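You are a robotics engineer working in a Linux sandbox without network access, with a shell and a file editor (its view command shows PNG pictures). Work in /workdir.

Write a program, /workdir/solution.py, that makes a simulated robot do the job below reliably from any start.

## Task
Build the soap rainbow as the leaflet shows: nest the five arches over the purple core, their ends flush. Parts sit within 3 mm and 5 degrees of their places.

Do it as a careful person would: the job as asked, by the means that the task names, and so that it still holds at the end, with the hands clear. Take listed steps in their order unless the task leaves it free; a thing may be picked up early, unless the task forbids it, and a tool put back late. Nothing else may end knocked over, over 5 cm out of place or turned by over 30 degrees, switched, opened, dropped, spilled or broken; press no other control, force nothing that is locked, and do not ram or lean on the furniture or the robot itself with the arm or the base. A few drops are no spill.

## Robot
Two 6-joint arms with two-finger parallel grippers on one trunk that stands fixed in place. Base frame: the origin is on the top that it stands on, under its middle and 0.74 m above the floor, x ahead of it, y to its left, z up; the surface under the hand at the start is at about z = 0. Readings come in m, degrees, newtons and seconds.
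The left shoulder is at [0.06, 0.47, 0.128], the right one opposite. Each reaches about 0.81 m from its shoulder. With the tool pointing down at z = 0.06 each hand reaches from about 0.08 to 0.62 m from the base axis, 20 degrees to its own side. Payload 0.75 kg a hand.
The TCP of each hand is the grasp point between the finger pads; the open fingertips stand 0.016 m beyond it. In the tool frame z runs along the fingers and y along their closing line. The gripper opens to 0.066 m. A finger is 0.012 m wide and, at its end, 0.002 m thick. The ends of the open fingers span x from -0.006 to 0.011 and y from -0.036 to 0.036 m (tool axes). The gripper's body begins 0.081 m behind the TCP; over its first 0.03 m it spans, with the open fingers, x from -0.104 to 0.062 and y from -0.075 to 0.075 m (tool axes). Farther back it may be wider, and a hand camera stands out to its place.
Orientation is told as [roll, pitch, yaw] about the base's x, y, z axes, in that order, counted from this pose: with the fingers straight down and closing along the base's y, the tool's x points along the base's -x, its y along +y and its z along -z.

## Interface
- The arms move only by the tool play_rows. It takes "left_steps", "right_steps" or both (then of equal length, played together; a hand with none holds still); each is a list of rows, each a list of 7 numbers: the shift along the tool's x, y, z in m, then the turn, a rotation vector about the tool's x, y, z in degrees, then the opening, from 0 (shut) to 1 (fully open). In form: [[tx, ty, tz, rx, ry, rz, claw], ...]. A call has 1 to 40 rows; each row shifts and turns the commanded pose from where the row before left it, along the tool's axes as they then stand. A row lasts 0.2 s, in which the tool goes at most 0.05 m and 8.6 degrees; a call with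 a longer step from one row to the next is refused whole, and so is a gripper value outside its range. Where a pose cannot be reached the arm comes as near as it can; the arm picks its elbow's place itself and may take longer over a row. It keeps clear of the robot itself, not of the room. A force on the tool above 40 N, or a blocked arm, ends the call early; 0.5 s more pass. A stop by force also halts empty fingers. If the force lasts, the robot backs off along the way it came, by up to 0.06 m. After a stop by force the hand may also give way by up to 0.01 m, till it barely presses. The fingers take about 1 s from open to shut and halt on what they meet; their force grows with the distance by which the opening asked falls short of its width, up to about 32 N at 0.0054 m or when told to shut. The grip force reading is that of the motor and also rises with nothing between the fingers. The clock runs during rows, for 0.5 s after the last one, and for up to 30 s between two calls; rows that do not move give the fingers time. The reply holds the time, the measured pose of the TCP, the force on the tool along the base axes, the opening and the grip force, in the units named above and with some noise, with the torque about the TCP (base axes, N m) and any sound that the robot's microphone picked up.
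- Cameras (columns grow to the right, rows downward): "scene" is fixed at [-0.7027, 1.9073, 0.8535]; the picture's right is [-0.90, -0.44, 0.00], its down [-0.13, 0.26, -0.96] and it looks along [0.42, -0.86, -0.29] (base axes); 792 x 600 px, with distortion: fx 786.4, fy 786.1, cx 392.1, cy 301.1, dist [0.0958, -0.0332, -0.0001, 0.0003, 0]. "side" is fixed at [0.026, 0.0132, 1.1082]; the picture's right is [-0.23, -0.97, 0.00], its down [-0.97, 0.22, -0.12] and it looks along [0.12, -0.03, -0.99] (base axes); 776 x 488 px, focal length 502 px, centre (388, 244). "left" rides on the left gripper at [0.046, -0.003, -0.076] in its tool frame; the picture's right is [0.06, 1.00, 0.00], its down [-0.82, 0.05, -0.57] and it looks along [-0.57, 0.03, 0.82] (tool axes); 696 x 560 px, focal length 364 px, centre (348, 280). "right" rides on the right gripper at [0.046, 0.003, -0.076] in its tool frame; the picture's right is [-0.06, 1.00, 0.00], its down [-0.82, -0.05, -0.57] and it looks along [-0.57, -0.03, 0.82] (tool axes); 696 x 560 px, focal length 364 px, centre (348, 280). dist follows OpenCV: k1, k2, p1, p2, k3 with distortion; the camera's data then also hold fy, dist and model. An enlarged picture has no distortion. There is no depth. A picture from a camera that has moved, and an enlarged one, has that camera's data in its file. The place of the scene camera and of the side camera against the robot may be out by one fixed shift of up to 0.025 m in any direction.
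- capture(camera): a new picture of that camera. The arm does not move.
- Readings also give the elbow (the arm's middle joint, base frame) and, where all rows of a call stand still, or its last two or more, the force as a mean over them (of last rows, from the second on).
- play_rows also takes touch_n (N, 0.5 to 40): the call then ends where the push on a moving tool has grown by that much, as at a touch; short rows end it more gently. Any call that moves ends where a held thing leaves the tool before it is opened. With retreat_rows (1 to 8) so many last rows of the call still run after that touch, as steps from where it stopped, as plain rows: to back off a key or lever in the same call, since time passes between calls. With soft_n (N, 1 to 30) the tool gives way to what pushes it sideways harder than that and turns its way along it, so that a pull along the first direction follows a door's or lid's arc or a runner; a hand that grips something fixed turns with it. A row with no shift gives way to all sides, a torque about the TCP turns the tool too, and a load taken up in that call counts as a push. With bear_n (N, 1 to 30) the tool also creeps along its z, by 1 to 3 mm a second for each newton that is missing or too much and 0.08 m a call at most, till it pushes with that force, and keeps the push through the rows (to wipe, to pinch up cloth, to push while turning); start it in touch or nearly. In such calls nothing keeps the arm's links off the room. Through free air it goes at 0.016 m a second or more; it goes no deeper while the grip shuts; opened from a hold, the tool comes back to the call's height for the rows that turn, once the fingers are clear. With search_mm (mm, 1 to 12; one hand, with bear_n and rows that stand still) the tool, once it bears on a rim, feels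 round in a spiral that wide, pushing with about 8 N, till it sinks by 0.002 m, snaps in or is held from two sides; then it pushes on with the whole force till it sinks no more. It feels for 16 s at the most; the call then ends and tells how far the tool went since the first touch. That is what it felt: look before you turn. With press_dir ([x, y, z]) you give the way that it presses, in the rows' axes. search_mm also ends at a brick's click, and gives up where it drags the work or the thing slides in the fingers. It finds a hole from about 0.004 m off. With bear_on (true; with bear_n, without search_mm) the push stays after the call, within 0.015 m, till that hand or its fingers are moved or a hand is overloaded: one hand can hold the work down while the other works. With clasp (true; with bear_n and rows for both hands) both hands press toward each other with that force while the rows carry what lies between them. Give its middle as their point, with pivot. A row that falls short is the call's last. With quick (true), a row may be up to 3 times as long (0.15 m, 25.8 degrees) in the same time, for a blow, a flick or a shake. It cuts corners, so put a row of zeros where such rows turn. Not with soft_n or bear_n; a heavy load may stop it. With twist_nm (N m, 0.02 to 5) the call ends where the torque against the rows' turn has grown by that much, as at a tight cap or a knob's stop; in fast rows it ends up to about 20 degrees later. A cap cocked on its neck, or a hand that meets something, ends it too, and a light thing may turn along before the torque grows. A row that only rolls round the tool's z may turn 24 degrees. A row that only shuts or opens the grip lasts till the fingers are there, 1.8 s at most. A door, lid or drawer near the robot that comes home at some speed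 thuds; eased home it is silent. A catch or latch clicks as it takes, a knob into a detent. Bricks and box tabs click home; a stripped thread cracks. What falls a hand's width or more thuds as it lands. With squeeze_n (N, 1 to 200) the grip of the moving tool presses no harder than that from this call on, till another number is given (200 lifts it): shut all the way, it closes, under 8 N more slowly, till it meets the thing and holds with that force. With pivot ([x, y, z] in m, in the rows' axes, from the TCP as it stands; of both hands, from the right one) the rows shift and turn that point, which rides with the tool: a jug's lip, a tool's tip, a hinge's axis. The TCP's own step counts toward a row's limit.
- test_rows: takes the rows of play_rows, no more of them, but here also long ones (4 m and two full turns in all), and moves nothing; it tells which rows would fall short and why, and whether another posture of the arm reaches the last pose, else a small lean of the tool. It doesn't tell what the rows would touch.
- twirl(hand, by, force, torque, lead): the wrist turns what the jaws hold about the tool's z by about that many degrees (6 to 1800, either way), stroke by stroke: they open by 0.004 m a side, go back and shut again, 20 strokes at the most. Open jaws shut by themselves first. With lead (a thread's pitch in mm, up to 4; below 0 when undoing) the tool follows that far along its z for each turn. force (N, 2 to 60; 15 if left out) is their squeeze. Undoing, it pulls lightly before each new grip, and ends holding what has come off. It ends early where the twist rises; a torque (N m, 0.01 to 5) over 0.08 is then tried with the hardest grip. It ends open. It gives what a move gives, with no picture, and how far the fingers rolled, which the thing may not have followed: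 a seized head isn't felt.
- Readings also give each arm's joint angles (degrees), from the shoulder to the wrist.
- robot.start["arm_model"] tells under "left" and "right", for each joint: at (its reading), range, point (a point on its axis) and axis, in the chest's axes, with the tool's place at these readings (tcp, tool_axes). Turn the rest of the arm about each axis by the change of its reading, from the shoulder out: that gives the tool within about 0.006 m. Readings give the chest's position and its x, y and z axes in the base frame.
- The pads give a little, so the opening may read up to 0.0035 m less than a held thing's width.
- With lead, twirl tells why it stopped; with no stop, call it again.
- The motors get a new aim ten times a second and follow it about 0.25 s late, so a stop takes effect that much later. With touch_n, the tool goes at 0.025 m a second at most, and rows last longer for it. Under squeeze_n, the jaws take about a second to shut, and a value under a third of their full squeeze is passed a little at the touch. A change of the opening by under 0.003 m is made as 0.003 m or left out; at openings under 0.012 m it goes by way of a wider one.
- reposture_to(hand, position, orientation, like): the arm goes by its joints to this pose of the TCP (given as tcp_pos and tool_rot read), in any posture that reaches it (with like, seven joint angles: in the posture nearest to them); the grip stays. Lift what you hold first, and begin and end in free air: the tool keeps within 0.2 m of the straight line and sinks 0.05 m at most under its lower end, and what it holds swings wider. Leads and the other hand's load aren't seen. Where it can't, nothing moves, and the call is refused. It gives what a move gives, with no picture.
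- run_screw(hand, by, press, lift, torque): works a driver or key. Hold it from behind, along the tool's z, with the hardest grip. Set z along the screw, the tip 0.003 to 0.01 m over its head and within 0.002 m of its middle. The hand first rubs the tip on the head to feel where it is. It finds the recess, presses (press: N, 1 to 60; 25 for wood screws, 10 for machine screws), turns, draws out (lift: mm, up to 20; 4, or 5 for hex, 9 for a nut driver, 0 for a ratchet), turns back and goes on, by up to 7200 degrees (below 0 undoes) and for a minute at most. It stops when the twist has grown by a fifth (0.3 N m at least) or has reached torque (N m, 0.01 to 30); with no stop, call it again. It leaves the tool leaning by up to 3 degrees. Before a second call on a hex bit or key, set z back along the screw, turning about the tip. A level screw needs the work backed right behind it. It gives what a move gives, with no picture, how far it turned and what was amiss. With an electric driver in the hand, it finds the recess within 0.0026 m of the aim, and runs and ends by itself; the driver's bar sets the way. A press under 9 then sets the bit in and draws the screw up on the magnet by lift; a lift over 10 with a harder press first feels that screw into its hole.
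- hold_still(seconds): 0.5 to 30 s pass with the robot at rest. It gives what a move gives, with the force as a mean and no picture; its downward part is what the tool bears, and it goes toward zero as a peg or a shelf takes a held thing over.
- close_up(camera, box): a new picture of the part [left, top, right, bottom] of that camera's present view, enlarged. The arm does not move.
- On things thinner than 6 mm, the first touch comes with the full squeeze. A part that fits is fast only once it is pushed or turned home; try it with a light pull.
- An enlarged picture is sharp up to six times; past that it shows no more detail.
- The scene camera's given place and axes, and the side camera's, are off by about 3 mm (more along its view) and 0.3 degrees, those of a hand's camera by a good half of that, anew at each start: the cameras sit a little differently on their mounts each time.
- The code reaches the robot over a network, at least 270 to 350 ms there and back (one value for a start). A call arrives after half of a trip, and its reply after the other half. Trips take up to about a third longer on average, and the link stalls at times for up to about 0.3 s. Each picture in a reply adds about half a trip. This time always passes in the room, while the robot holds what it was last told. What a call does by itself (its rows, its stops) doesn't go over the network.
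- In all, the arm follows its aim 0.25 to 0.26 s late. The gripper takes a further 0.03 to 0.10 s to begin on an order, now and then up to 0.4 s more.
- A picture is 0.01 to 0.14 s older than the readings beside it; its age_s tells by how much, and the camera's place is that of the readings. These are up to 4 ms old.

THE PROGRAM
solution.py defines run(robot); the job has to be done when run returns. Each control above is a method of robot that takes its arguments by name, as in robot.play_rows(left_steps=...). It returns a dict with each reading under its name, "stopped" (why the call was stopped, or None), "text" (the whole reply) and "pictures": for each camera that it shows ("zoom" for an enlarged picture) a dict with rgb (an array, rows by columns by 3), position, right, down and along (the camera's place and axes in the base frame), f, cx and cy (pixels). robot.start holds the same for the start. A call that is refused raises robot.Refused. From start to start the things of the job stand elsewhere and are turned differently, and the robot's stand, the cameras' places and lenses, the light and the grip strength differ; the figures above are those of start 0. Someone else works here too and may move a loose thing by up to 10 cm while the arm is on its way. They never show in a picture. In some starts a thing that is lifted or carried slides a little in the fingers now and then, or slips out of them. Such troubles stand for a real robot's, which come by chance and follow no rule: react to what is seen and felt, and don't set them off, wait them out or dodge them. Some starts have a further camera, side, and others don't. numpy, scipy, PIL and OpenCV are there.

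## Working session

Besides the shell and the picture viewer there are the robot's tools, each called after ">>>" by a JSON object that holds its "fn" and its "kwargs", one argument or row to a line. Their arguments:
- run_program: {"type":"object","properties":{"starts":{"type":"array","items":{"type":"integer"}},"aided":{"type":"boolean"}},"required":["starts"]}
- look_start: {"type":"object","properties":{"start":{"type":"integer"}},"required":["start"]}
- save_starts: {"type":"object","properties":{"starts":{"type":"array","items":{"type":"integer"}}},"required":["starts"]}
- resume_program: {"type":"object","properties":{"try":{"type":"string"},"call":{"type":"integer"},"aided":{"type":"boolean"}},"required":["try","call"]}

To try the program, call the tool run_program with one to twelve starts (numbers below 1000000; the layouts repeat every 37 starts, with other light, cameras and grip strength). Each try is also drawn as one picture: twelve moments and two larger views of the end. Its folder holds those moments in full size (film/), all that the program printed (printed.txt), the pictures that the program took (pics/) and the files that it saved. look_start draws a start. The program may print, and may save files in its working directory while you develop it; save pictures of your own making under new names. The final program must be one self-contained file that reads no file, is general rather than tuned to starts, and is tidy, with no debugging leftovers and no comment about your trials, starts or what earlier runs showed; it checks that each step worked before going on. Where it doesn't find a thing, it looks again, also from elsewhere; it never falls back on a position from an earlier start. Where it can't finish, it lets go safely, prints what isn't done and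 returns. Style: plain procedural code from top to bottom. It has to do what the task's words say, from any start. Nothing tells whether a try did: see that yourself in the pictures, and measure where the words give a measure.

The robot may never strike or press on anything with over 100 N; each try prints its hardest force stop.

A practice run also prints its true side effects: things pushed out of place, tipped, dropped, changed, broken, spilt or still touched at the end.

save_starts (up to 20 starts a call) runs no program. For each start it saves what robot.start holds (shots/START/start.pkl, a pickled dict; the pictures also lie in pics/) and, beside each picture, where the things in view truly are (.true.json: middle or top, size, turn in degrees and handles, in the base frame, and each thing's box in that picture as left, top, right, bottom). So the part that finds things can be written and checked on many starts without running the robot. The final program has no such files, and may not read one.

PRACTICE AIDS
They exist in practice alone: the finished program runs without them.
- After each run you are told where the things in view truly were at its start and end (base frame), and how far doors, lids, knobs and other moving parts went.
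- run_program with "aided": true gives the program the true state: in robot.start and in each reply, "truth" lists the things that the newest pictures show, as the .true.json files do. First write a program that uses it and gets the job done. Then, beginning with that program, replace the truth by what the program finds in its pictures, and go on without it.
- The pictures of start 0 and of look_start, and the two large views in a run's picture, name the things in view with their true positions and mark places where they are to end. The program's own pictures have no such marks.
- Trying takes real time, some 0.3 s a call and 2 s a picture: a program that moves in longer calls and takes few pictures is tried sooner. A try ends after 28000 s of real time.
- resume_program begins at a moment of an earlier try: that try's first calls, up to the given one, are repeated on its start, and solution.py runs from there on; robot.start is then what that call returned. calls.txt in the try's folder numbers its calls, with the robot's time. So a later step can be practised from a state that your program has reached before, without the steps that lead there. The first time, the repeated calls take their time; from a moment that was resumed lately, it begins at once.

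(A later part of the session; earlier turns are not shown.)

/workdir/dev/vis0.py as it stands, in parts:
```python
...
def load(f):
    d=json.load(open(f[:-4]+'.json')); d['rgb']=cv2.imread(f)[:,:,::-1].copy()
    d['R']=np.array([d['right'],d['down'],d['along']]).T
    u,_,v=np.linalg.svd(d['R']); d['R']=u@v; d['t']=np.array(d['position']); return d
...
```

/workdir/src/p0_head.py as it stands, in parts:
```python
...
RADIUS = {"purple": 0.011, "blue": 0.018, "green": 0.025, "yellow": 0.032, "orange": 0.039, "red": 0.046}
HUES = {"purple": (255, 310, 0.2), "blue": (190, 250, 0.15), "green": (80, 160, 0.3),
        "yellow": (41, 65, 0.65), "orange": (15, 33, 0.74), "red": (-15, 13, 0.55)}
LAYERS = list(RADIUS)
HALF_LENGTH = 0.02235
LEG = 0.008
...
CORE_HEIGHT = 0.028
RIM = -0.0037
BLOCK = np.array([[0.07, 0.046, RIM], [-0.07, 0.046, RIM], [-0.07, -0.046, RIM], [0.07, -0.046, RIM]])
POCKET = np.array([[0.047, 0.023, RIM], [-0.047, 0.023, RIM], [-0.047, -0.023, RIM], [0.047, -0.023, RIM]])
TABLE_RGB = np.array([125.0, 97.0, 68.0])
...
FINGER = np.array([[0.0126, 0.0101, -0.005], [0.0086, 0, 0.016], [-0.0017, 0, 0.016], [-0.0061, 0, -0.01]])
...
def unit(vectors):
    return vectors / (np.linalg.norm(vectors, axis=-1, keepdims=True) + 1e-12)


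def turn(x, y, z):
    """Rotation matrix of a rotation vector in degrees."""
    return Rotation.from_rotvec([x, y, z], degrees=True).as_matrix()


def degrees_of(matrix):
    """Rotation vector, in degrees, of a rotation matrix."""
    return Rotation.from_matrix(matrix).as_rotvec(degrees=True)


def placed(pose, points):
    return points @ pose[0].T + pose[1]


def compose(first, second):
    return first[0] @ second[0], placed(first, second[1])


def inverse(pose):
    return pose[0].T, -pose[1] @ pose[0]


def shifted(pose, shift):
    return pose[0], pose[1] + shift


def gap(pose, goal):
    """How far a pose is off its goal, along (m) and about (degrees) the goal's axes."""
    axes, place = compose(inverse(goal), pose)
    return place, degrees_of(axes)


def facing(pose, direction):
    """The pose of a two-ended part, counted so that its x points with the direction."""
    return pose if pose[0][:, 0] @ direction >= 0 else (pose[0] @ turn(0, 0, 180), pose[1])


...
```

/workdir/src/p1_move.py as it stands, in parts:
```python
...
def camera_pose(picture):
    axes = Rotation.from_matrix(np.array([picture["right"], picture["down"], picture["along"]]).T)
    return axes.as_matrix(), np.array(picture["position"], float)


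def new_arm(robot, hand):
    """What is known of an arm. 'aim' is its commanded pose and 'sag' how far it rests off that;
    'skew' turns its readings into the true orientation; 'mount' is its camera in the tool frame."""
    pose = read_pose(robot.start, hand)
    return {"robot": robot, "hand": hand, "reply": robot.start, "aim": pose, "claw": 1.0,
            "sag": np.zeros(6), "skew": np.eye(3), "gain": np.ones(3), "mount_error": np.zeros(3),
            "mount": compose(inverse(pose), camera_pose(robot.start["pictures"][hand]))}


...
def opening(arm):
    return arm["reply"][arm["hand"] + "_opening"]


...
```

View /workdir/runs/010_start7/film.png

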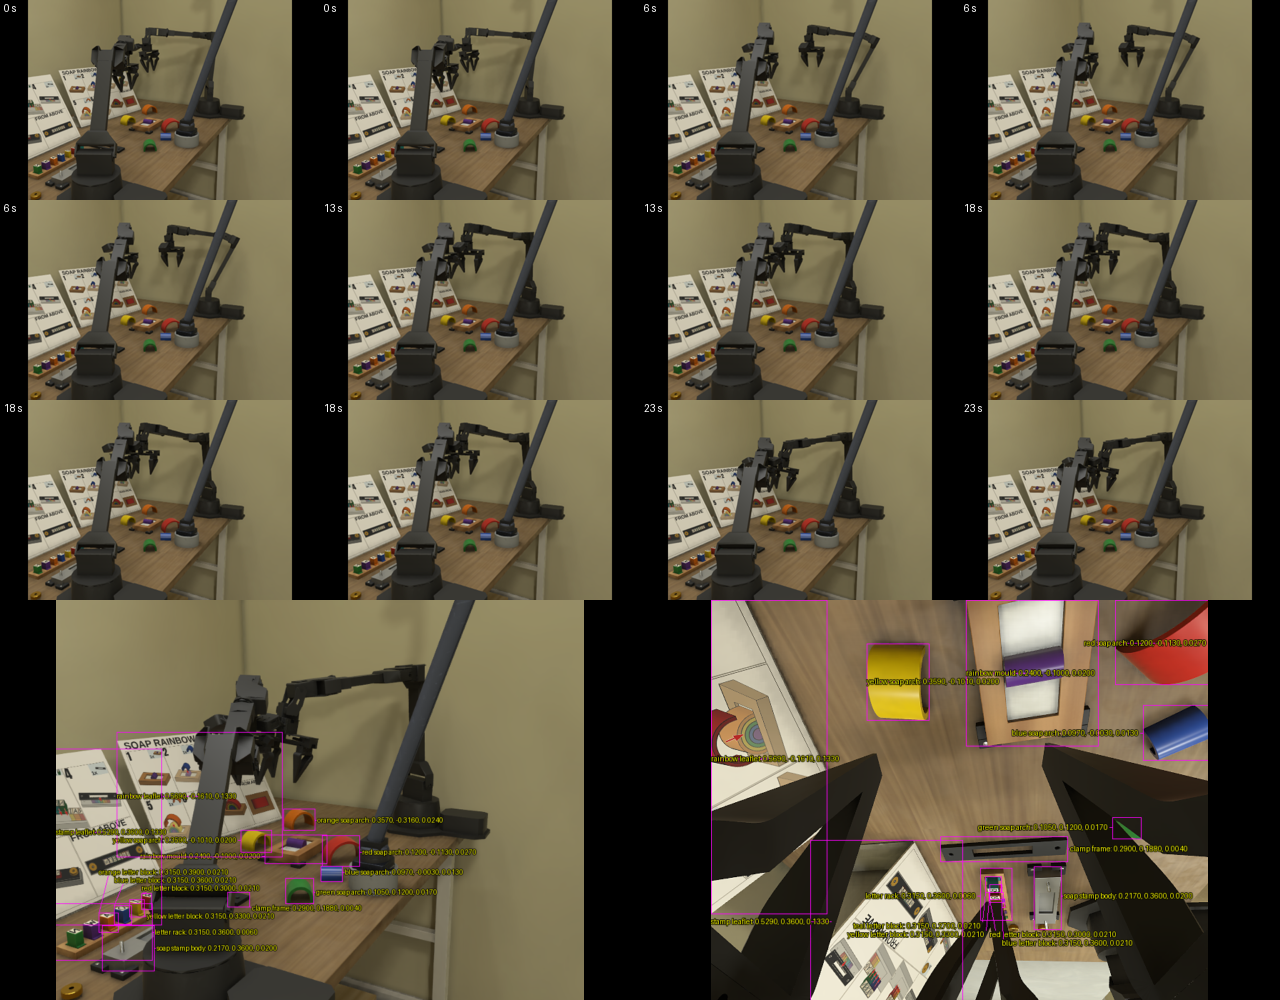

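```bash
cd /workdir; cat > src/p2_see.py <<'EOF'

# ---------------------------------------------------------------- seeing

def look(arm):
    """A picture of the hand camera, with where it and the tool truly were."""
    picture = arm["robot"].capture(camera=arm["hand"])["pictures"][arm["hand"]]
    axes, place = compose(camera_pose(picture), inverse(arm["mount"]))
    tool = arm["skew"] @ axes, place
    rgb = cv2.GaussianBlur(np.asarray(picture["rgb"], np.float32), (0, 0), 0.7) * np.float32(arm["gain"])
    view = {"rgb": rgb, "hsv": cv2.cvtColor(rgb, cv2.COLOR_RGB2HSV), "tool": tool, "opening": opening(arm),
            "camera": compose(tool, shifted(arm["mount"], arm["mount_error"])),
            "f": picture["f"], "centre": np.array([picture["cx"], picture["cy"]]) - 0.5}
    view["border"] = np.pad(np.zeros(np.subtract(rgb.shape[:2], 4), np.uint8), 2, constant_values=1)
    view["fingers"] = view["border"].copy()
    for side in (-1, 1):
        outer, top, bottom, inner = project(view, tool, finger_corners(view, side))
        paint(view["fingers"], [top, bottom, top + 900 * unit(outer - top), bottom + 900 * unit(inner - bottom)], 5)
    return view


def project(view, pose, points):
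    """The pixels of points that are given in the frame of a pose."""
    local = placed(compose(inverse(view["camera"]), pose), points)
    return view["centre"] + view["f"] * local[..., :2] / np.maximum(local[..., 2:], 1e-3)


def on_level(view, pixels, height):
    """Where the rays of pixels meet a level plane."""
    axes, place = view["camera"]
    rays = np.insert((pixels - view["centre"]) / view["f"], 2, 1, axis=-1) @ axes.T
    return place + rays * (place[2] - height) / np.maximum(-rays[..., 2:], 0.05)


def paint(mask, pixels, margin):
    hull = cv2.convexHull(np.clip(np.round(pixels), -3000, 3000).astype(np.int32))
    cv2.fillPoly(mask, [hull], 1)
    cv2.polylines(mask, [hull], True, 1, 2 * margin + 1)
    return mask


def sample(image, pixels):
    grid = pixels.reshape(len(pixels), -1, 2).astype(np.float32)
    values = cv2.remap(image, grid, None, cv2.INTER_LINEAR, borderMode=cv2.BORDER_REPLICATE)
    return values.reshape(pixels.shape[:-1] + image.shape[2:])


def chroma(rgb):
    return (rgb + 5) / (rgb + 5).sum(axis=-1, keepdims=True)


def outlines(mask, least_area):
    mask = cv2.morphologyEx(mask.astype(np.uint8), cv2.MORPH_OPEN, np.ones((3, 3)))
    mask = cv2.morphologyEx(mask, cv2.MORPH_CLOSE, np.ones((7, 7)))
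    contours = cv2.findContours(mask, cv2.RETR_EXTERNAL, cv2.CHAIN_APPROX_NONE)[0]
    return [contour[:, 0] for contour in contours if cv2.contourArea(contour) > least_area]


def colour_patches(view, name):
    low, high, least = HUES[name]
    hue, saturation, value = cv2.split(view["hsv"])
    return outlines(((hue - low) % 360 < high - low) & (saturation > least) & (saturation * value > 12), 80)


def paper_sheets(view):
    """Outlines of the leaflets: white, and far larger than the mould's pocket."""
    hue, saturation, value = cv2.split(view["hsv"])
    scale = view["f"] / view["camera"][1][2]
    return outlines((saturation < 0.24) & (value > 110), 0.008 * scale ** 2)


def finger_corners(view, side):
    return (FINGER + [0, view["opening"] / 2, 0]) * [1, side, 1]


def arch_corners(name):
    angle = np.linspace(0, np.pi, 37)
    across = RADIUS[name] * np.r_[1, np.cos(angle), -1]
    up = np.r_[-LEG, RADIUS[name] * np.sin(angle), -LEG]
    return np.vstack([np.c_[across, np.full(len(up), end), up] for end in (-HALF_LENGTH, HALF_LENGTH)])


def adjust(view, pose, prior, spread, points, normals, found, scale):
    """Move a pose so that its points fall on the lines found for them in the picture.

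    spread is the doubt in the prior pose: about (degrees) and along (m) its own axes.
    Returns the pose and the points' misses in pixels."""
    stiffness = 1 / np.r_[np.radians(spread[:3]), spread[3:]] ** 2
    to_camera = view["camera"][0].T @ prior[0]
    for _ in range(4):
        local = placed(compose(inverse(view["camera"]), pose), points)
        misses = ((found - project(view, pose, points)) * normals).sum(axis=1)
        slope = np.c_[normals, -(normals * local[:, :2]).sum(axis=1) / local[:, 2]]
        slope = slope * view["f"] / local[:, 2:] @ to_camera
        rates = np.c_[np.cross(points @ pose[0].T @ prior[0], slope), slope]
        weighted = rates.T / (4 * (scale ** 2 + misses ** 2))
        shift, twist = gap(pose, prior)
        step = np.linalg.solve(weighted @ rates + np.diag(stiffness),
                               weighted @ misses - stiffness * np.r_[np.radians(twist), shift])
        pose = turn(*np.degrees(prior[0] @ step[:3])) @ pose[0], pose[1] + prior[0] @ step[3:]
    return pose, misses


def find_edges(view, pixels, normals, reach, colour):
    """Along each normal, the place where the colour ends (None: where the dark fingers end)."""
    steps = np.arange(-reach - 1, reach + 1.1, 0.5)
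    lines = pixels[:, None] + normals[:, None] * steps[:, None]
    sideways = (normals[:, ::-1] * [1, -1])[:, None]
    rgb = np.mean([sample(view["rgb"], lines + k * sideways) for k in range(-2, 3)], axis=0)
    change, brightness = rgb[:, 2:] - rgb[:, :-2], rgb[:, 1:-1].sum(axis=2)
    contrast = np.linalg.norm(change, axis=2)
    if colour is None:
        score = change.sum(axis=2) / (brightness + 200)
    else:
        unlike = np.linalg.norm(chroma(rgb) - colour, axis=2)
        score = 3 * (unlike[:, 2:] - unlike[:, :-2]) + contrast / (brightness + 60)
    near = np.abs(np.arange(score.shape[1]) - score.argmax(axis=1)[:, None]) <= 2
    best = np.clip((contrast * near).argmax(axis=1), 1, score.shape[1] - 2)
    before, peak, after = (contrast[np.arange(len(best)), best + k] for k in (-1, 0, 1))
    fraction = np.clip(0.5 * (before - after) / np.minimum(before - 2 * peak + after, -1e-9), -1, 1)
    return pixels + normals * (steps[best + 1] + 0.5 * fraction)[:, None]


def fit_edges(view, pose, prior, spread, edges_at, colour, hidden, reach):
    """Fit a body by its edges, searching ever less far. edges_at(pose) gives their two ends.
    Returns the pose and the share of the visible edge that was found in its place."""
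    while True:
        starts, ends = edges_at(pose)
        runs = project(view, pose, ends) - project(view, pose, starts)
        lengths = np.minimum(np.linalg.norm(runs, axis=1), 900)
        marks = np.arange(0.5, lengths.sum(), 3)
        edge = np.searchsorted(np.cumsum(lengths), marks)
        points = ends[edge] + (starts - ends)[edge] * ((np.cumsum(lengths)[edge] - marks) / lengths[edge])[:, None]
        pixels, normals = project(view, pose, points), unit(runs)[edge, ::-1] * [1, -1]
        shown = sum(sample(hidden, pixels + k * reach * normals) for k in (-1, 0, 1)) == 0
        if shown.sum() < 12:
            return pose, 0.0
        found = find_edges(view, pixels[shown], normals[shown], reach, colour)
        pose, misses = adjust(view, pose, prior, spread, points[shown], normals[shown], found, reach / 5)
        if reach <= 2.5:
            return pose, np.mean(np.abs(misses) < 0.8)
        reach = max(2.5, reach * 0.68)


def fit_patch(view, name, patch, prior, spread, hidden):
    """Rough pose of an arch from the extent of its colour patch, and the mean miss in m."""
    angle = np.arange(48) * np.pi / 24
    compass = np.c_[np.cos(angle), np.sin(angle)]
    farthest = patch[(patch @ compass.T).argmax(axis=0)]
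    pose, corners = prior, arch_corners(name)
    shown = sample(hidden, farthest + 2 * compass) == 0
    if shown.sum() < 8:
        return pose, 1.0
    for scale in (12, 5, 2):
        points = corners[(project(view, pose, corners) @ compass.T).argmax(axis=0)]
        pose, misses = adjust(view, pose, prior, spread, points[shown], compass[shown],
                              (farthest + 0.5 * compass)[shown], scale)
    pixel = np.linalg.norm(pose[1] - view["camera"][1]) / view["f"]
    return pose, np.abs(misses).mean() * pixel + 0.006 * (1 - shown.mean())


def fit_arch(view, name, pose, prior, spread, hidden, reach=14):
    """Exact pose of an arch from its silhouette."""
    corners = arch_corners(name)

    def silhouette(pose):
        hull = cv2.convexHull(project(view, pose, corners).astype(np.float32), returnPoints=False)[:, 0]
        starts, ends = corners[hull], corners[np.roll(hull, -1)]
        solid = np.abs(starts - ends)[:, 0] < RADIUS[name]
        return starts[solid], ends[solid]

    colour = np.median(chroma(sample(view["rgb"], project(view, pose, corners * [0.8, 0.6, 0.9]))), axis=0)
    return fit_edges(view, pose, prior, spread, silhouette, colour, hidden, reach)


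def fit_mould(view, prior, spread, hidden, reach):
    """Exact pose of the mould from the edges of its top: the outer ones and the pocket's ends."""
    def top_edges(pose):
        eye = placed(inverse(pose), view["camera"][1])
        middles = (BLOCK + np.roll(BLOCK, 1, axis=0)) * [0.5, 0.5, 0]
        sharp = ((eye - middles) * unit(middles)).sum(axis=1) < 0.005
        return (np.vstack([BLOCK[sharp], POCKET[[1, 3]]]),
                np.vstack([np.roll(BLOCK, 1, axis=0)[sharp], POCKET[[2, 0]]]))

    wood = project(view, prior, np.array([[x, y, RIM] for x in np.linspace(-0.06, 0.06, 13) for y in (-0.035, 0.035)]))
    wood = wood[sample(hidden, wood) == 0]
    if len(wood) < 3:
        return prior, 0.0
    colour = np.median(chroma(sample(view["rgb"], wood)), axis=0)
    return fit_edges(view, prior, prior, spread, top_edges, colour, hidden, reach)


def sightings(view, name, height, spread):
    """Each patch of the colour, fitted as an upright arch: (miss, pose), the best first."""
    leaflets = np.zeros_like(view["border"])
    for sheet in paper_sheets(view):
        paint(leaflets, sheet, 0)
    found = []
    for patch in colour_patches(view, name):
        middle = on_level(view, patch.mean(axis=0), height + RADIUS[name] / 2)
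        size = np.ptp(on_level(view, patch, middle[2]), axis=0).max()
        if sample(leaflets, patch).mean() < 0.8 and RADIUS[name] < size < 0.06 + 3 * RADIUS[name]:
            fits = [fit_patch(view, name, patch, (turn(0, 0, yaw), np.r_[middle[:2], height]), spread,
                              view["fingers"]) for yaw in (0, 45, 90, 135)]
            found.append(min(((miss, pose) for pose, miss in fits), key=lambda fit: fit[0]))
    return sorted(found, key=lambda fit: fit[0])


def calibrate_mount(arm, view):
    """Correct the camera's place on the hand by where it sees the open fingers."""
    one, other = finger_corners(view, 1)[::-1], finger_corners(view, -1)
    edges = np.vstack([one[:-1], other[:-1]]), np.vstack([one[1:], other[1:]])
    pose, match = fit_edges(view, view["tool"], view["tool"], [0.1] * 3 + [0.003] * 3,
                            lambda pose: edges, None, view["border"], 20)
    if match > 0.75:
        arm["mount_error"] = arm["mount_error"] - gap(pose, view["tool"])[0]
    return match > 0.75

EOF
cat > dev/t3.py <<'EOF'
import pickle,glob,sys,time
exec(open('/workdir/src/p0_head.py').read()+open('/workdir/src/p1_move.py').read()+open('/workdir/src/p2_see.py').read())
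np.set_printoptions(linewidth=200,suppress=True,precision=2)
class Fake:
    def capture(s,camera): return {'pictures':{camera:s.pic}}
ims=[]
for n in(1,14,24,31,4,7,13,17,20,26,28,33):
    mount,out=pickle.load(open(f'/workdir/runs/010_start{n}/survey.pkl','rb')); r=Fake()
    arm=dict(robot=r,hand='right',mount=mount,skew=np.eye(3),gain=np.ones(3),mount_error=np.zeros(3),reply={'right_opening':.066})
    def L(i): r.pic=out[i][0]; return look(arm)
    T={t['name'].split()[0] if 'arch' in t['name'] else t['name']:t for o in out for t in o[1] if 'arch' in t['name'] or 'rainbow' in t['name']}
    arm['gain']=TABLE_RGB/np.median(L(2)['rgb'][:200,200:500],axis=(0,1))
    ok=calibrate_mount(arm,L(2)); print(n,'gain',arm['gain'],ok,arm['mount_error']*1e3)
    for i in(7,8):
        v=L(i); s=sightings(v,'purple',CORE_HEIGHT,[3,3,40,.03,.03,.005])
        if s:
            m,q=fit_mould(v,s[0][1],[5,5,5,.01,.01,.01],v['fingers'],25); m=facing(m,[0,-1,0])
            print('   M miss %.1f q %.2f'%(s[0][0]*1e3,q),degrees_of(m[0]@turn(0,0,90)),(m[1]-T['rainbow mould']['centre']-[0,0,.008])*1e3)
            if q>.6: arm['skew']=turn(0,0,-90)@m[0].T@arm['skew']
    V=[L(i) for i in range(7)]
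    for name in LAYERS:
        c=np.array(T.get(name if name!='purple' else 'rainbow mould',{'centre':[9,9,9]})['centre'])
        S=sorted([(m,np.linalg.norm((p[1]-c)[:2]),i) for i,v in enumerate(V) for m,p in sightings(v,name,LEG if name!='purple' else CORE_HEIGHT,[2,2,40,.03,.03,.005])])
        good=[s for s in S if s[1]<.04]; bad=[s for s in S if s[1]>=.04]
        print('     ',name[:3],' '.join('%.1f/%.0f'%(s[0]*1e3,s[1]*1e3) for s in good[:2]),'X',' '.join('%.1f@%d'%(s[0]*1e3,s[2]) for s in bad[:2]),end='')
    print()
    for i in(2,5):
        im=np.clip(V[i]['rgb'][:,:,::-1],0,255).astype(np.uint8).copy()
        for s in paper_sheets(V[i]): cv2.polylines(im,[cv2.convexHull(s)],True,(255,255,0),2)
        for name in LAYERS: cv2.polylines(im,colour_patches(V[i],name),True,(255,0,255),2)
        ims.append(cv2.resize(im,(330,266),interpolation=cv2.INTER_AREA))
cv2.imwrite('/workdir/v/s.png',np.vstack([np.hstack(ims[i:i+6]) for i in range(0,24,6)]))
EOF
time python3 dev/t3.py
```

```text
1 gain [0.76 0.68 0.61] True [-0.29  0.56  0.41]
   M miss 1.8 q 0.84 [ 0.27 -2.4   4.18] [ 3.46 -0.1  -1.31]
   M miss 1.2 q 0.87 [0.48 0.75 0.12] [ 0.15  2.67 -0.02]
      pur 1.6/5 2.2/6 X 1000.0@3      blu 1.5/3 3.9/2 X 1000.0@2      gre 1.0/7 1.6/8 X 13.5@2 14.1@3      yel 2.5/8 3.0/8 X       ora 3.5/8 27.1/4 X 5.8@2 10.8@1      red 1.9/9 2.4/22 X 11.8@3 11.9@0
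14 gain [0.71 0.69 0.69] True [ 0.82 -0.73 -0.16]
   M miss 2.8 q 0.81 [ 1.64 -2.68 -3.88] [ 2.02 15.39 -1.24]
   M miss 1.4 q 0.75 [1.03 0.51 0.04] [-3.32  9.83 -0.05]
      pur 2.0/10 2.5/9 X 1000.0@2      blu 1.1/4 2.8/8 X       gre 1.3/16 1.6/12 X 5.5@0 12.6@3      yel 1.8/8 9.2/4 X 12.9@1 13.4@0      ora 3.5/3 11.4/15 X 10.9@1 11.0@2      red 3.4/14 3.7/22 X 14.2@2 15.2@1
24 gain [1.15 0.99 0.9 ] True [ 3.17  1.44 -2.31]
   M miss 2.6 q 0.81 [ 3.16  0.59 -5.76] [-6.58 13.6   1.2 ]
   M miss 1.3 q 0.85 [ 0.31  0.47 -0.31] [-8.2   4.38 -0.57]
      pur 1.3/9 1.5/10 X       blu 1.2/17 1.5/16 X       gre 1.2/15 1.3/15 X       yel 0.6/9 1.1/18 X       ora 13.2/37 13.6/15 X 11.6@1 15.5@0      red 3.2/9 4.8/3 X 9.7@4 9.9@3
31 gain [0.66 0.6  0.55] True [-3.56 -2.33  0.14]
   M miss 1.9 q 0.77 [-0.11 -3.05  1.41] [-1.37 -4.28  2.53]
   M miss 1.3 q 0.87 [ 0.23  4.09 -0.2 ] [-4.25 -0.8  -1.38]
      pur 1.8/3 2.5/8 X 1000.0@3      blu 2.4/13 3.1/11 X       gre 1.4/2 2.8/12 X 13.2@2 30.4@3      yel 2.6/1 11.6/16 X       ora 4.9/1 24.9/2 X 10.4@1 10.7@0      red 14.8/39 14.9/36 X 7.0@3 11.0@2
4 gain [1.04 0.96 0.87] True [-0.12 -0.78 -1.83]
   M miss 2.0 q 0.88 [ 2.34 -0.2   2.  ] [-3.32  7.15 -0.85]
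   M miss 2.0 q 0.89 [-0.03 -0.12 -0.  ] [-1.9  -1.66 -3.16]
      pur 2.0/4 2.0/4 X 1000.0@6 1000.0@5      blu 1.2/2 1.6/2 X       gre 2.6/5 2.7/5 X 12.9@4 13.4@2      yel 0.9/8 1.0/7 X       ora 12.2/8 12.5/39 X 4.7@2 8.1@2      red 1.5/5 2.0/8 X 7.6@1 16.1@4
7 gain [0.97 0.87 0.82] True [ 4.01  0.15 -2.42]
   M miss 1.3 q 0.97 [ 6.37 -3.88 -1.3 ] [-2.77  2.16  4.73]
   M miss 1.0 q 0.86 [-3.47  3.44  1.3 ] [-14.94 -12.95   1.21]
      pur 1.5/7 1.5/7 X       blu 4.2/8 4.2/8 X       gre 3.4/11 3.8/13 X 12.1@4 12.4@2      yel 0.7/4 0.7/4 X       ora 2.0/3 11.6/4 X 10.4@1 11.2@2      red 1.2/12 1.5/11 X 10.3@3 17.9@2
13 gain [0.83 0.88 0.94] True [-3.54  0.28  2.19]
   M miss 1.9 q 0.90 [-1.06  0.57  3.32] [ -5.39 -14.23  -4.73]
   M miss 1.9 q 0.91 [-0.03 -0.12  0.01] [-0.15 -7.8  -4.06]
      pur 2.0/4 2.0/4 X       blu 2.2/7 2.2/7 X       gre 3.0/11 3.5/20 X 9.9@1 11.1@2      yel 3.3/18 5.2/15 X       ora 0.9/8 0.9/8 X 9.6@1 10.2@0      red 1.0/9 1.9/2 X 
17 gain [1.08 1.06 1.09] True [ 0.1  -2.34  1.59]
   M miss 1.7 q 0.89 [-0.76 -0.94 -2.35] [ 8.13 -8.83 -1.73]
   M miss 1.6 q 0.90 [-0.11 -0.12  0.  ] [ 2.39 -6.69 -0.65]
      pur 1.5/3 1.5/3 X 1000.0@2      blu 1.5/5 1.5/5 X 1000.0@1      gre 1.1/4 2.1/8 X 10.6@1 10.7@2      yel 0.6/6 1.1/7 X       ora 1.5/7 2.2/8 X 9.7@1 10.0@0      red 1.0/3 1.0/2 X 
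20 gain [0.95 0.89 0.82] True [-1.3  -0.64  1.41]
   M miss 1.6 q 0.79 [ 0.45 -2.75  3.98] [-2.02 -6.25  5.89]
   M miss 1.5 q 0.91 [ 0.44  5.15 -0.26] [-4.4  -1.16  1.04]
      pur 1.1/4 1.5/3 X       blu 1.5/5 2.4/4 X 1000.0@2      gre 1.3/2 1.5/17 X 11.7@4 12.1@1      yel 0.5/6 0.6/6 X 1000.0@0      ora 0.4/10 0.4/9 X 9.4@6 10.4@1      red 0.6/8 0.7/5 X 5.3@0 18.8@2
26 gain [0.75 0.72 0.66] True [ 0.41 -0.53  1.35]
   M miss 3.4 q 0.98 [ 2.07 -1.8   1.82] [ 5.54 -6.23  7.47]
   M miss 1.3 q 0.90 [-1.43  2.01  0.69] [-1.85 -1.15 -0.1 ]
      pur 1.8/2 2.9/3 X       blu 2.8/3 4.7/4 X       gre 2.5/2 2.7/3 X 9.7@1 13.2@2      yel 3.9/3 11.5/24 X 12.4@0      ora 3.4/4 13.0/4 X 10.8@0 15.3@1      red 1.4/5 1.5/8 X 19.1@3 19.3@1
28 gain [0.8  0.69 0.6 ] True [0.07 0.27 0.03]
   M miss 2.5 q 0.89 [-1.03 -4.14 -1.8 ] [21.48 -2.35 -8.46]
   M miss 2.4 q 0.90 [ 0.02 -0.23  0.35] [ 2.03  1.38 -6.07]
      pur 2.3/5 2.5/4 X 1000.0@2      blu 2.0/6 3.0/15 X 1000.0@1      gre 2.2/3 2.3/3 X 4.9@0 11.0@2      yel 2.8/6 3.4/12 X 4.8@0      ora 12.9/32 14.3/6 X 11.4@1 11.6@0      red 3.9/24 4.2/3 X 9.0@3 14.4@1
33 gain [0.98 0.89 0.83] True [ 3.35  2.52 -2.91]
   M miss 1.8 q 0.91 [1.11 1.2  2.32] [-6.14 -1.67  3.1 ]
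   M miss 2.0 q 0.91 [ 0.32  1.44 -0.3 ] [-4.33 -2.02  1.35]
      pur 1.3/1 1.8/6 X 4.6@1 1000.0@3      blu 0.8/4 1.6/15 X 27.0@3 1000.0@2      gre 1.0/1 1.4/31 X 11.4@3 12.2@4      yel 4.6/25 4.7/5 X       ora 2.0/7 8.3/18 X 10.2@1 10.6@0      red 0.4/27 0.5/28 X 15.9@3 16.8@2
real	0m10.924s
user	0m10.593s
sys	0m0.745s
```

View /workdir/v/s.png

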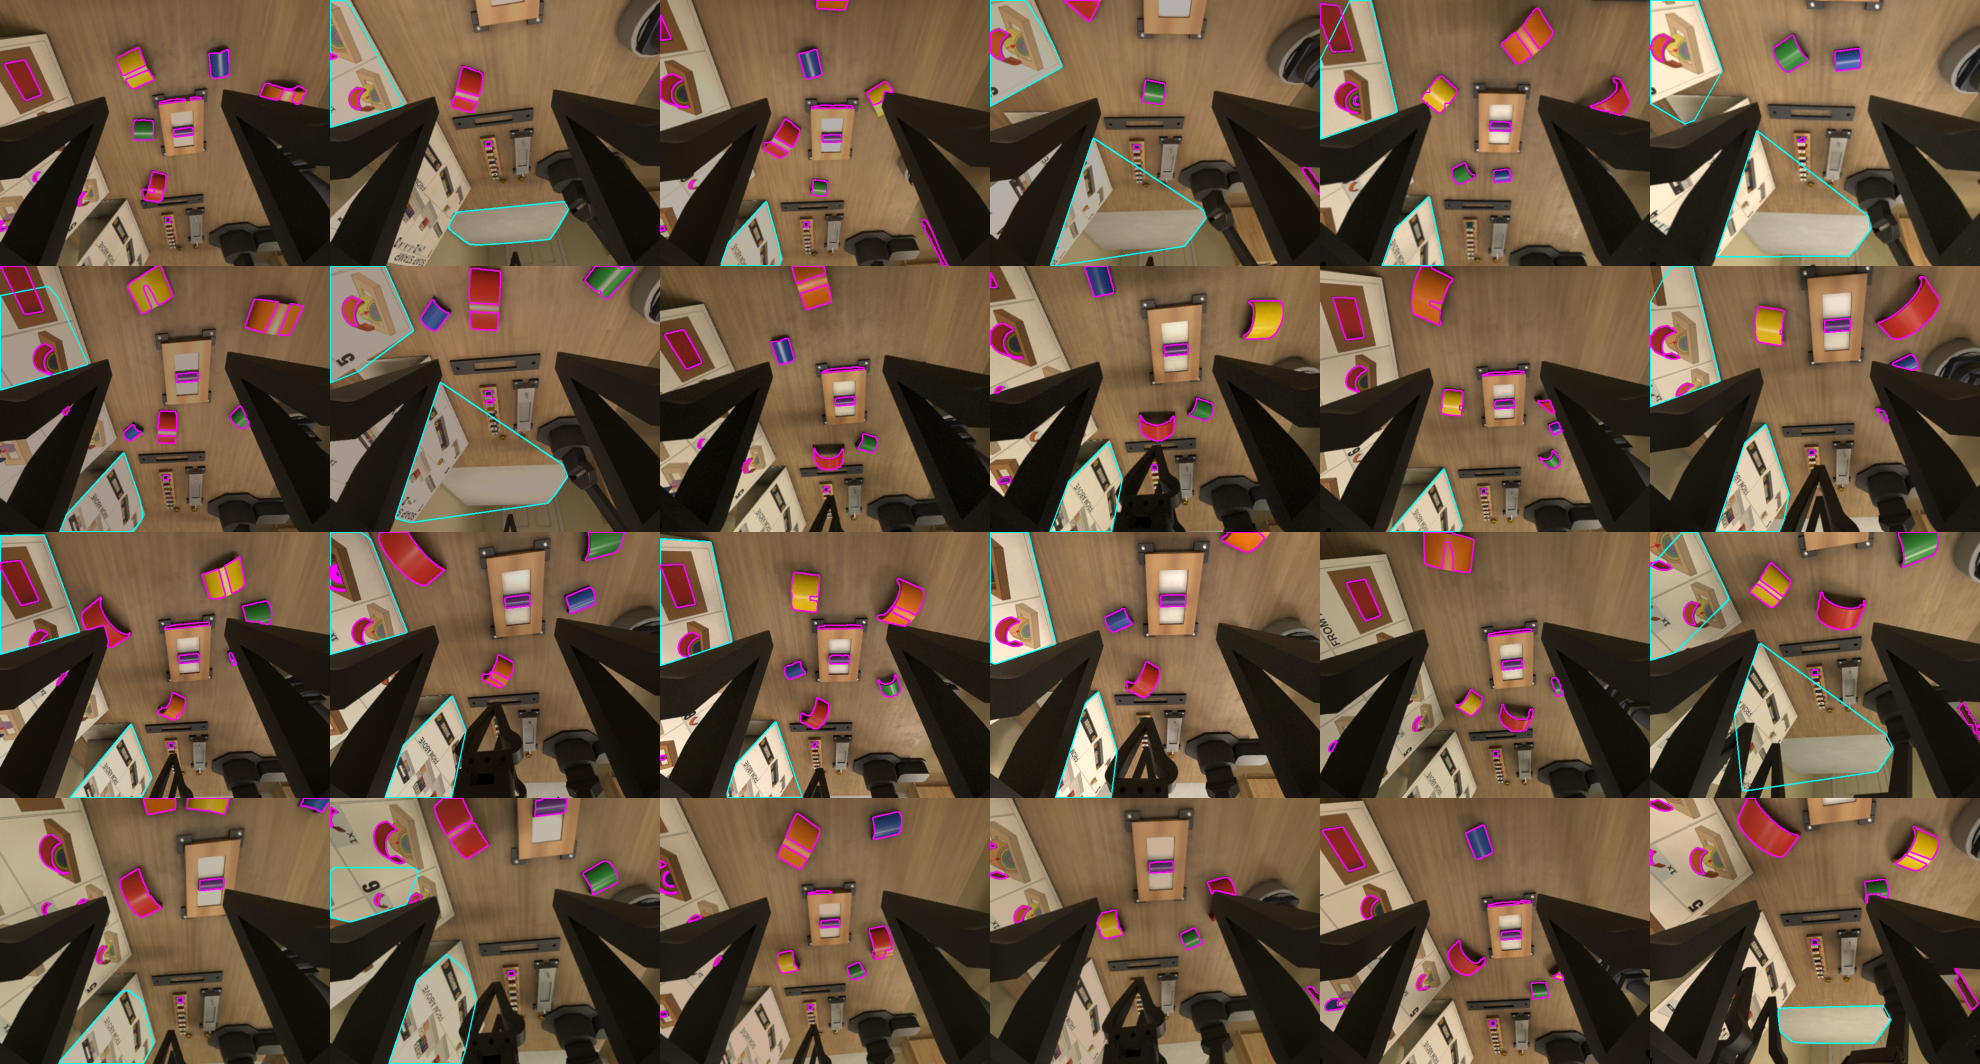

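```bash
cd /workdir; python3 - <<'EOF'
s=open('dev/t3.py').read()
s=s[:s.index("    for name in LAYERS:\n        c=")].replace("print(n,'gain',arm['gain'],ok,arm['mount_error']*1e3)","pass").replace("print('   M miss","0 and print('   M miss")
s+='''    lf=T['rainbow leaflet']; pose=(turn(0,0,lf['yaw']+90),np.array(lf['centre'])*[1,1,0]); P=[];Q=[]
    g=np.array([[-.0965+z*.51,y,z] for z in np.linspace(.01,.1,20) for y in np.linspace(-.19,.19,60)])
    t=np.array([[x,y,0] for x in np.linspace(.05,lf['centre'][0]-.15,40) for y in np.linspace(-.5,.08,60)])
    for v in V:
        hid=v['fingers']; f=np.dstack([v['hsv'],v['rgb'][...,2]])
        a=project(v,pose,g); P.append(sample(f,a)[sample(hid,a)==0]); a=project(v,(np.eye(3),np.zeros(3)),t); Q.append(sample(f,a)[sample(hid,a)==0])
    P=np.vstack(P);Q=np.vstack(Q); print(n,'paper sat',np.percentile(P[:,1],[20,50,70]),'B',np.percentile(P[:,3],[30,50,80]).round(),'table sat',np.percentile(Q[:,1],[3,10,50]),'B',np.percentile(Q[:,3],[50,90,96]).round())
    v=V[3]; f=v['rgb'][...,2]*(1-v['hsv'][...,1]); ims.append(cv2.resize(cv2.applyColorMap(np.clip(f*2,0,255).astype(np.uint8),cv2.COLORMAP_JET),(330,266)))
cv2.imwrite('/workdir/v/s.png',np.vstack([np.hstack(ims[i:i+6]) for i in range(0,12,6)]))
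'''
open('dev/t4.py','w').write(s)
EOF
python3 dev/t4.py
```

```text
1 paper sat [0.22 0.27 0.41] B [ 91. 128. 149.] table sat [0.2  0.42 0.46] B [72. 85. 96.]
14 paper sat [0.2  0.27 0.44] B [ 77. 120. 141.] table sat [0.22 0.42 0.46] B [ 73.  86. 100.]
24 paper sat [0.22 0.23 0.42] B [ 93. 146. 175.] table sat [0.16 0.38 0.43] B [ 82.  99. 112.]
31 paper sat [0.2  0.27 0.42] B [ 78. 114. 131.] table sat [0.21 0.41 0.46] B [67. 81. 94.]
4 paper sat [0.25 0.26 0.42] B [ 87. 128. 150.] table sat [0.2  0.41 0.46] B [69. 83. 99.]
7 paper sat [0.23 0.25 0.42] B [ 85. 135. 155.] table sat [0.18 0.39 0.45] B [68. 81. 97.]
13 paper sat [0.21 0.22 0.41] B [ 88. 134. 157.] table sat [0.18 0.41 0.46] B [ 68.  79. 102.]
17 paper sat [0.2  0.21 0.4 ] B [109. 161. 184.] table sat [0.17 0.39 0.45] B [ 77.  95. 110.]
20 paper sat [0.23 0.25 0.41] B [ 76. 117. 139.] table sat [0.17 0.39 0.45] B [ 68.  88. 100.]
26 paper sat [0.24 0.26 0.4 ] B [ 89. 127. 142.] table sat [0.17 0.37 0.45] B [70. 84. 99.]
28 paper sat [0.26 0.28 0.43] B [ 81. 121. 141.] table sat [0.22 0.41 0.46] B [69. 84. 96.]
33 paper sat [0.26 0.28 0.44] B [ 80. 121. 147.] table sat [0.2  0.41 0.47] B [66. 83. 96.]
```

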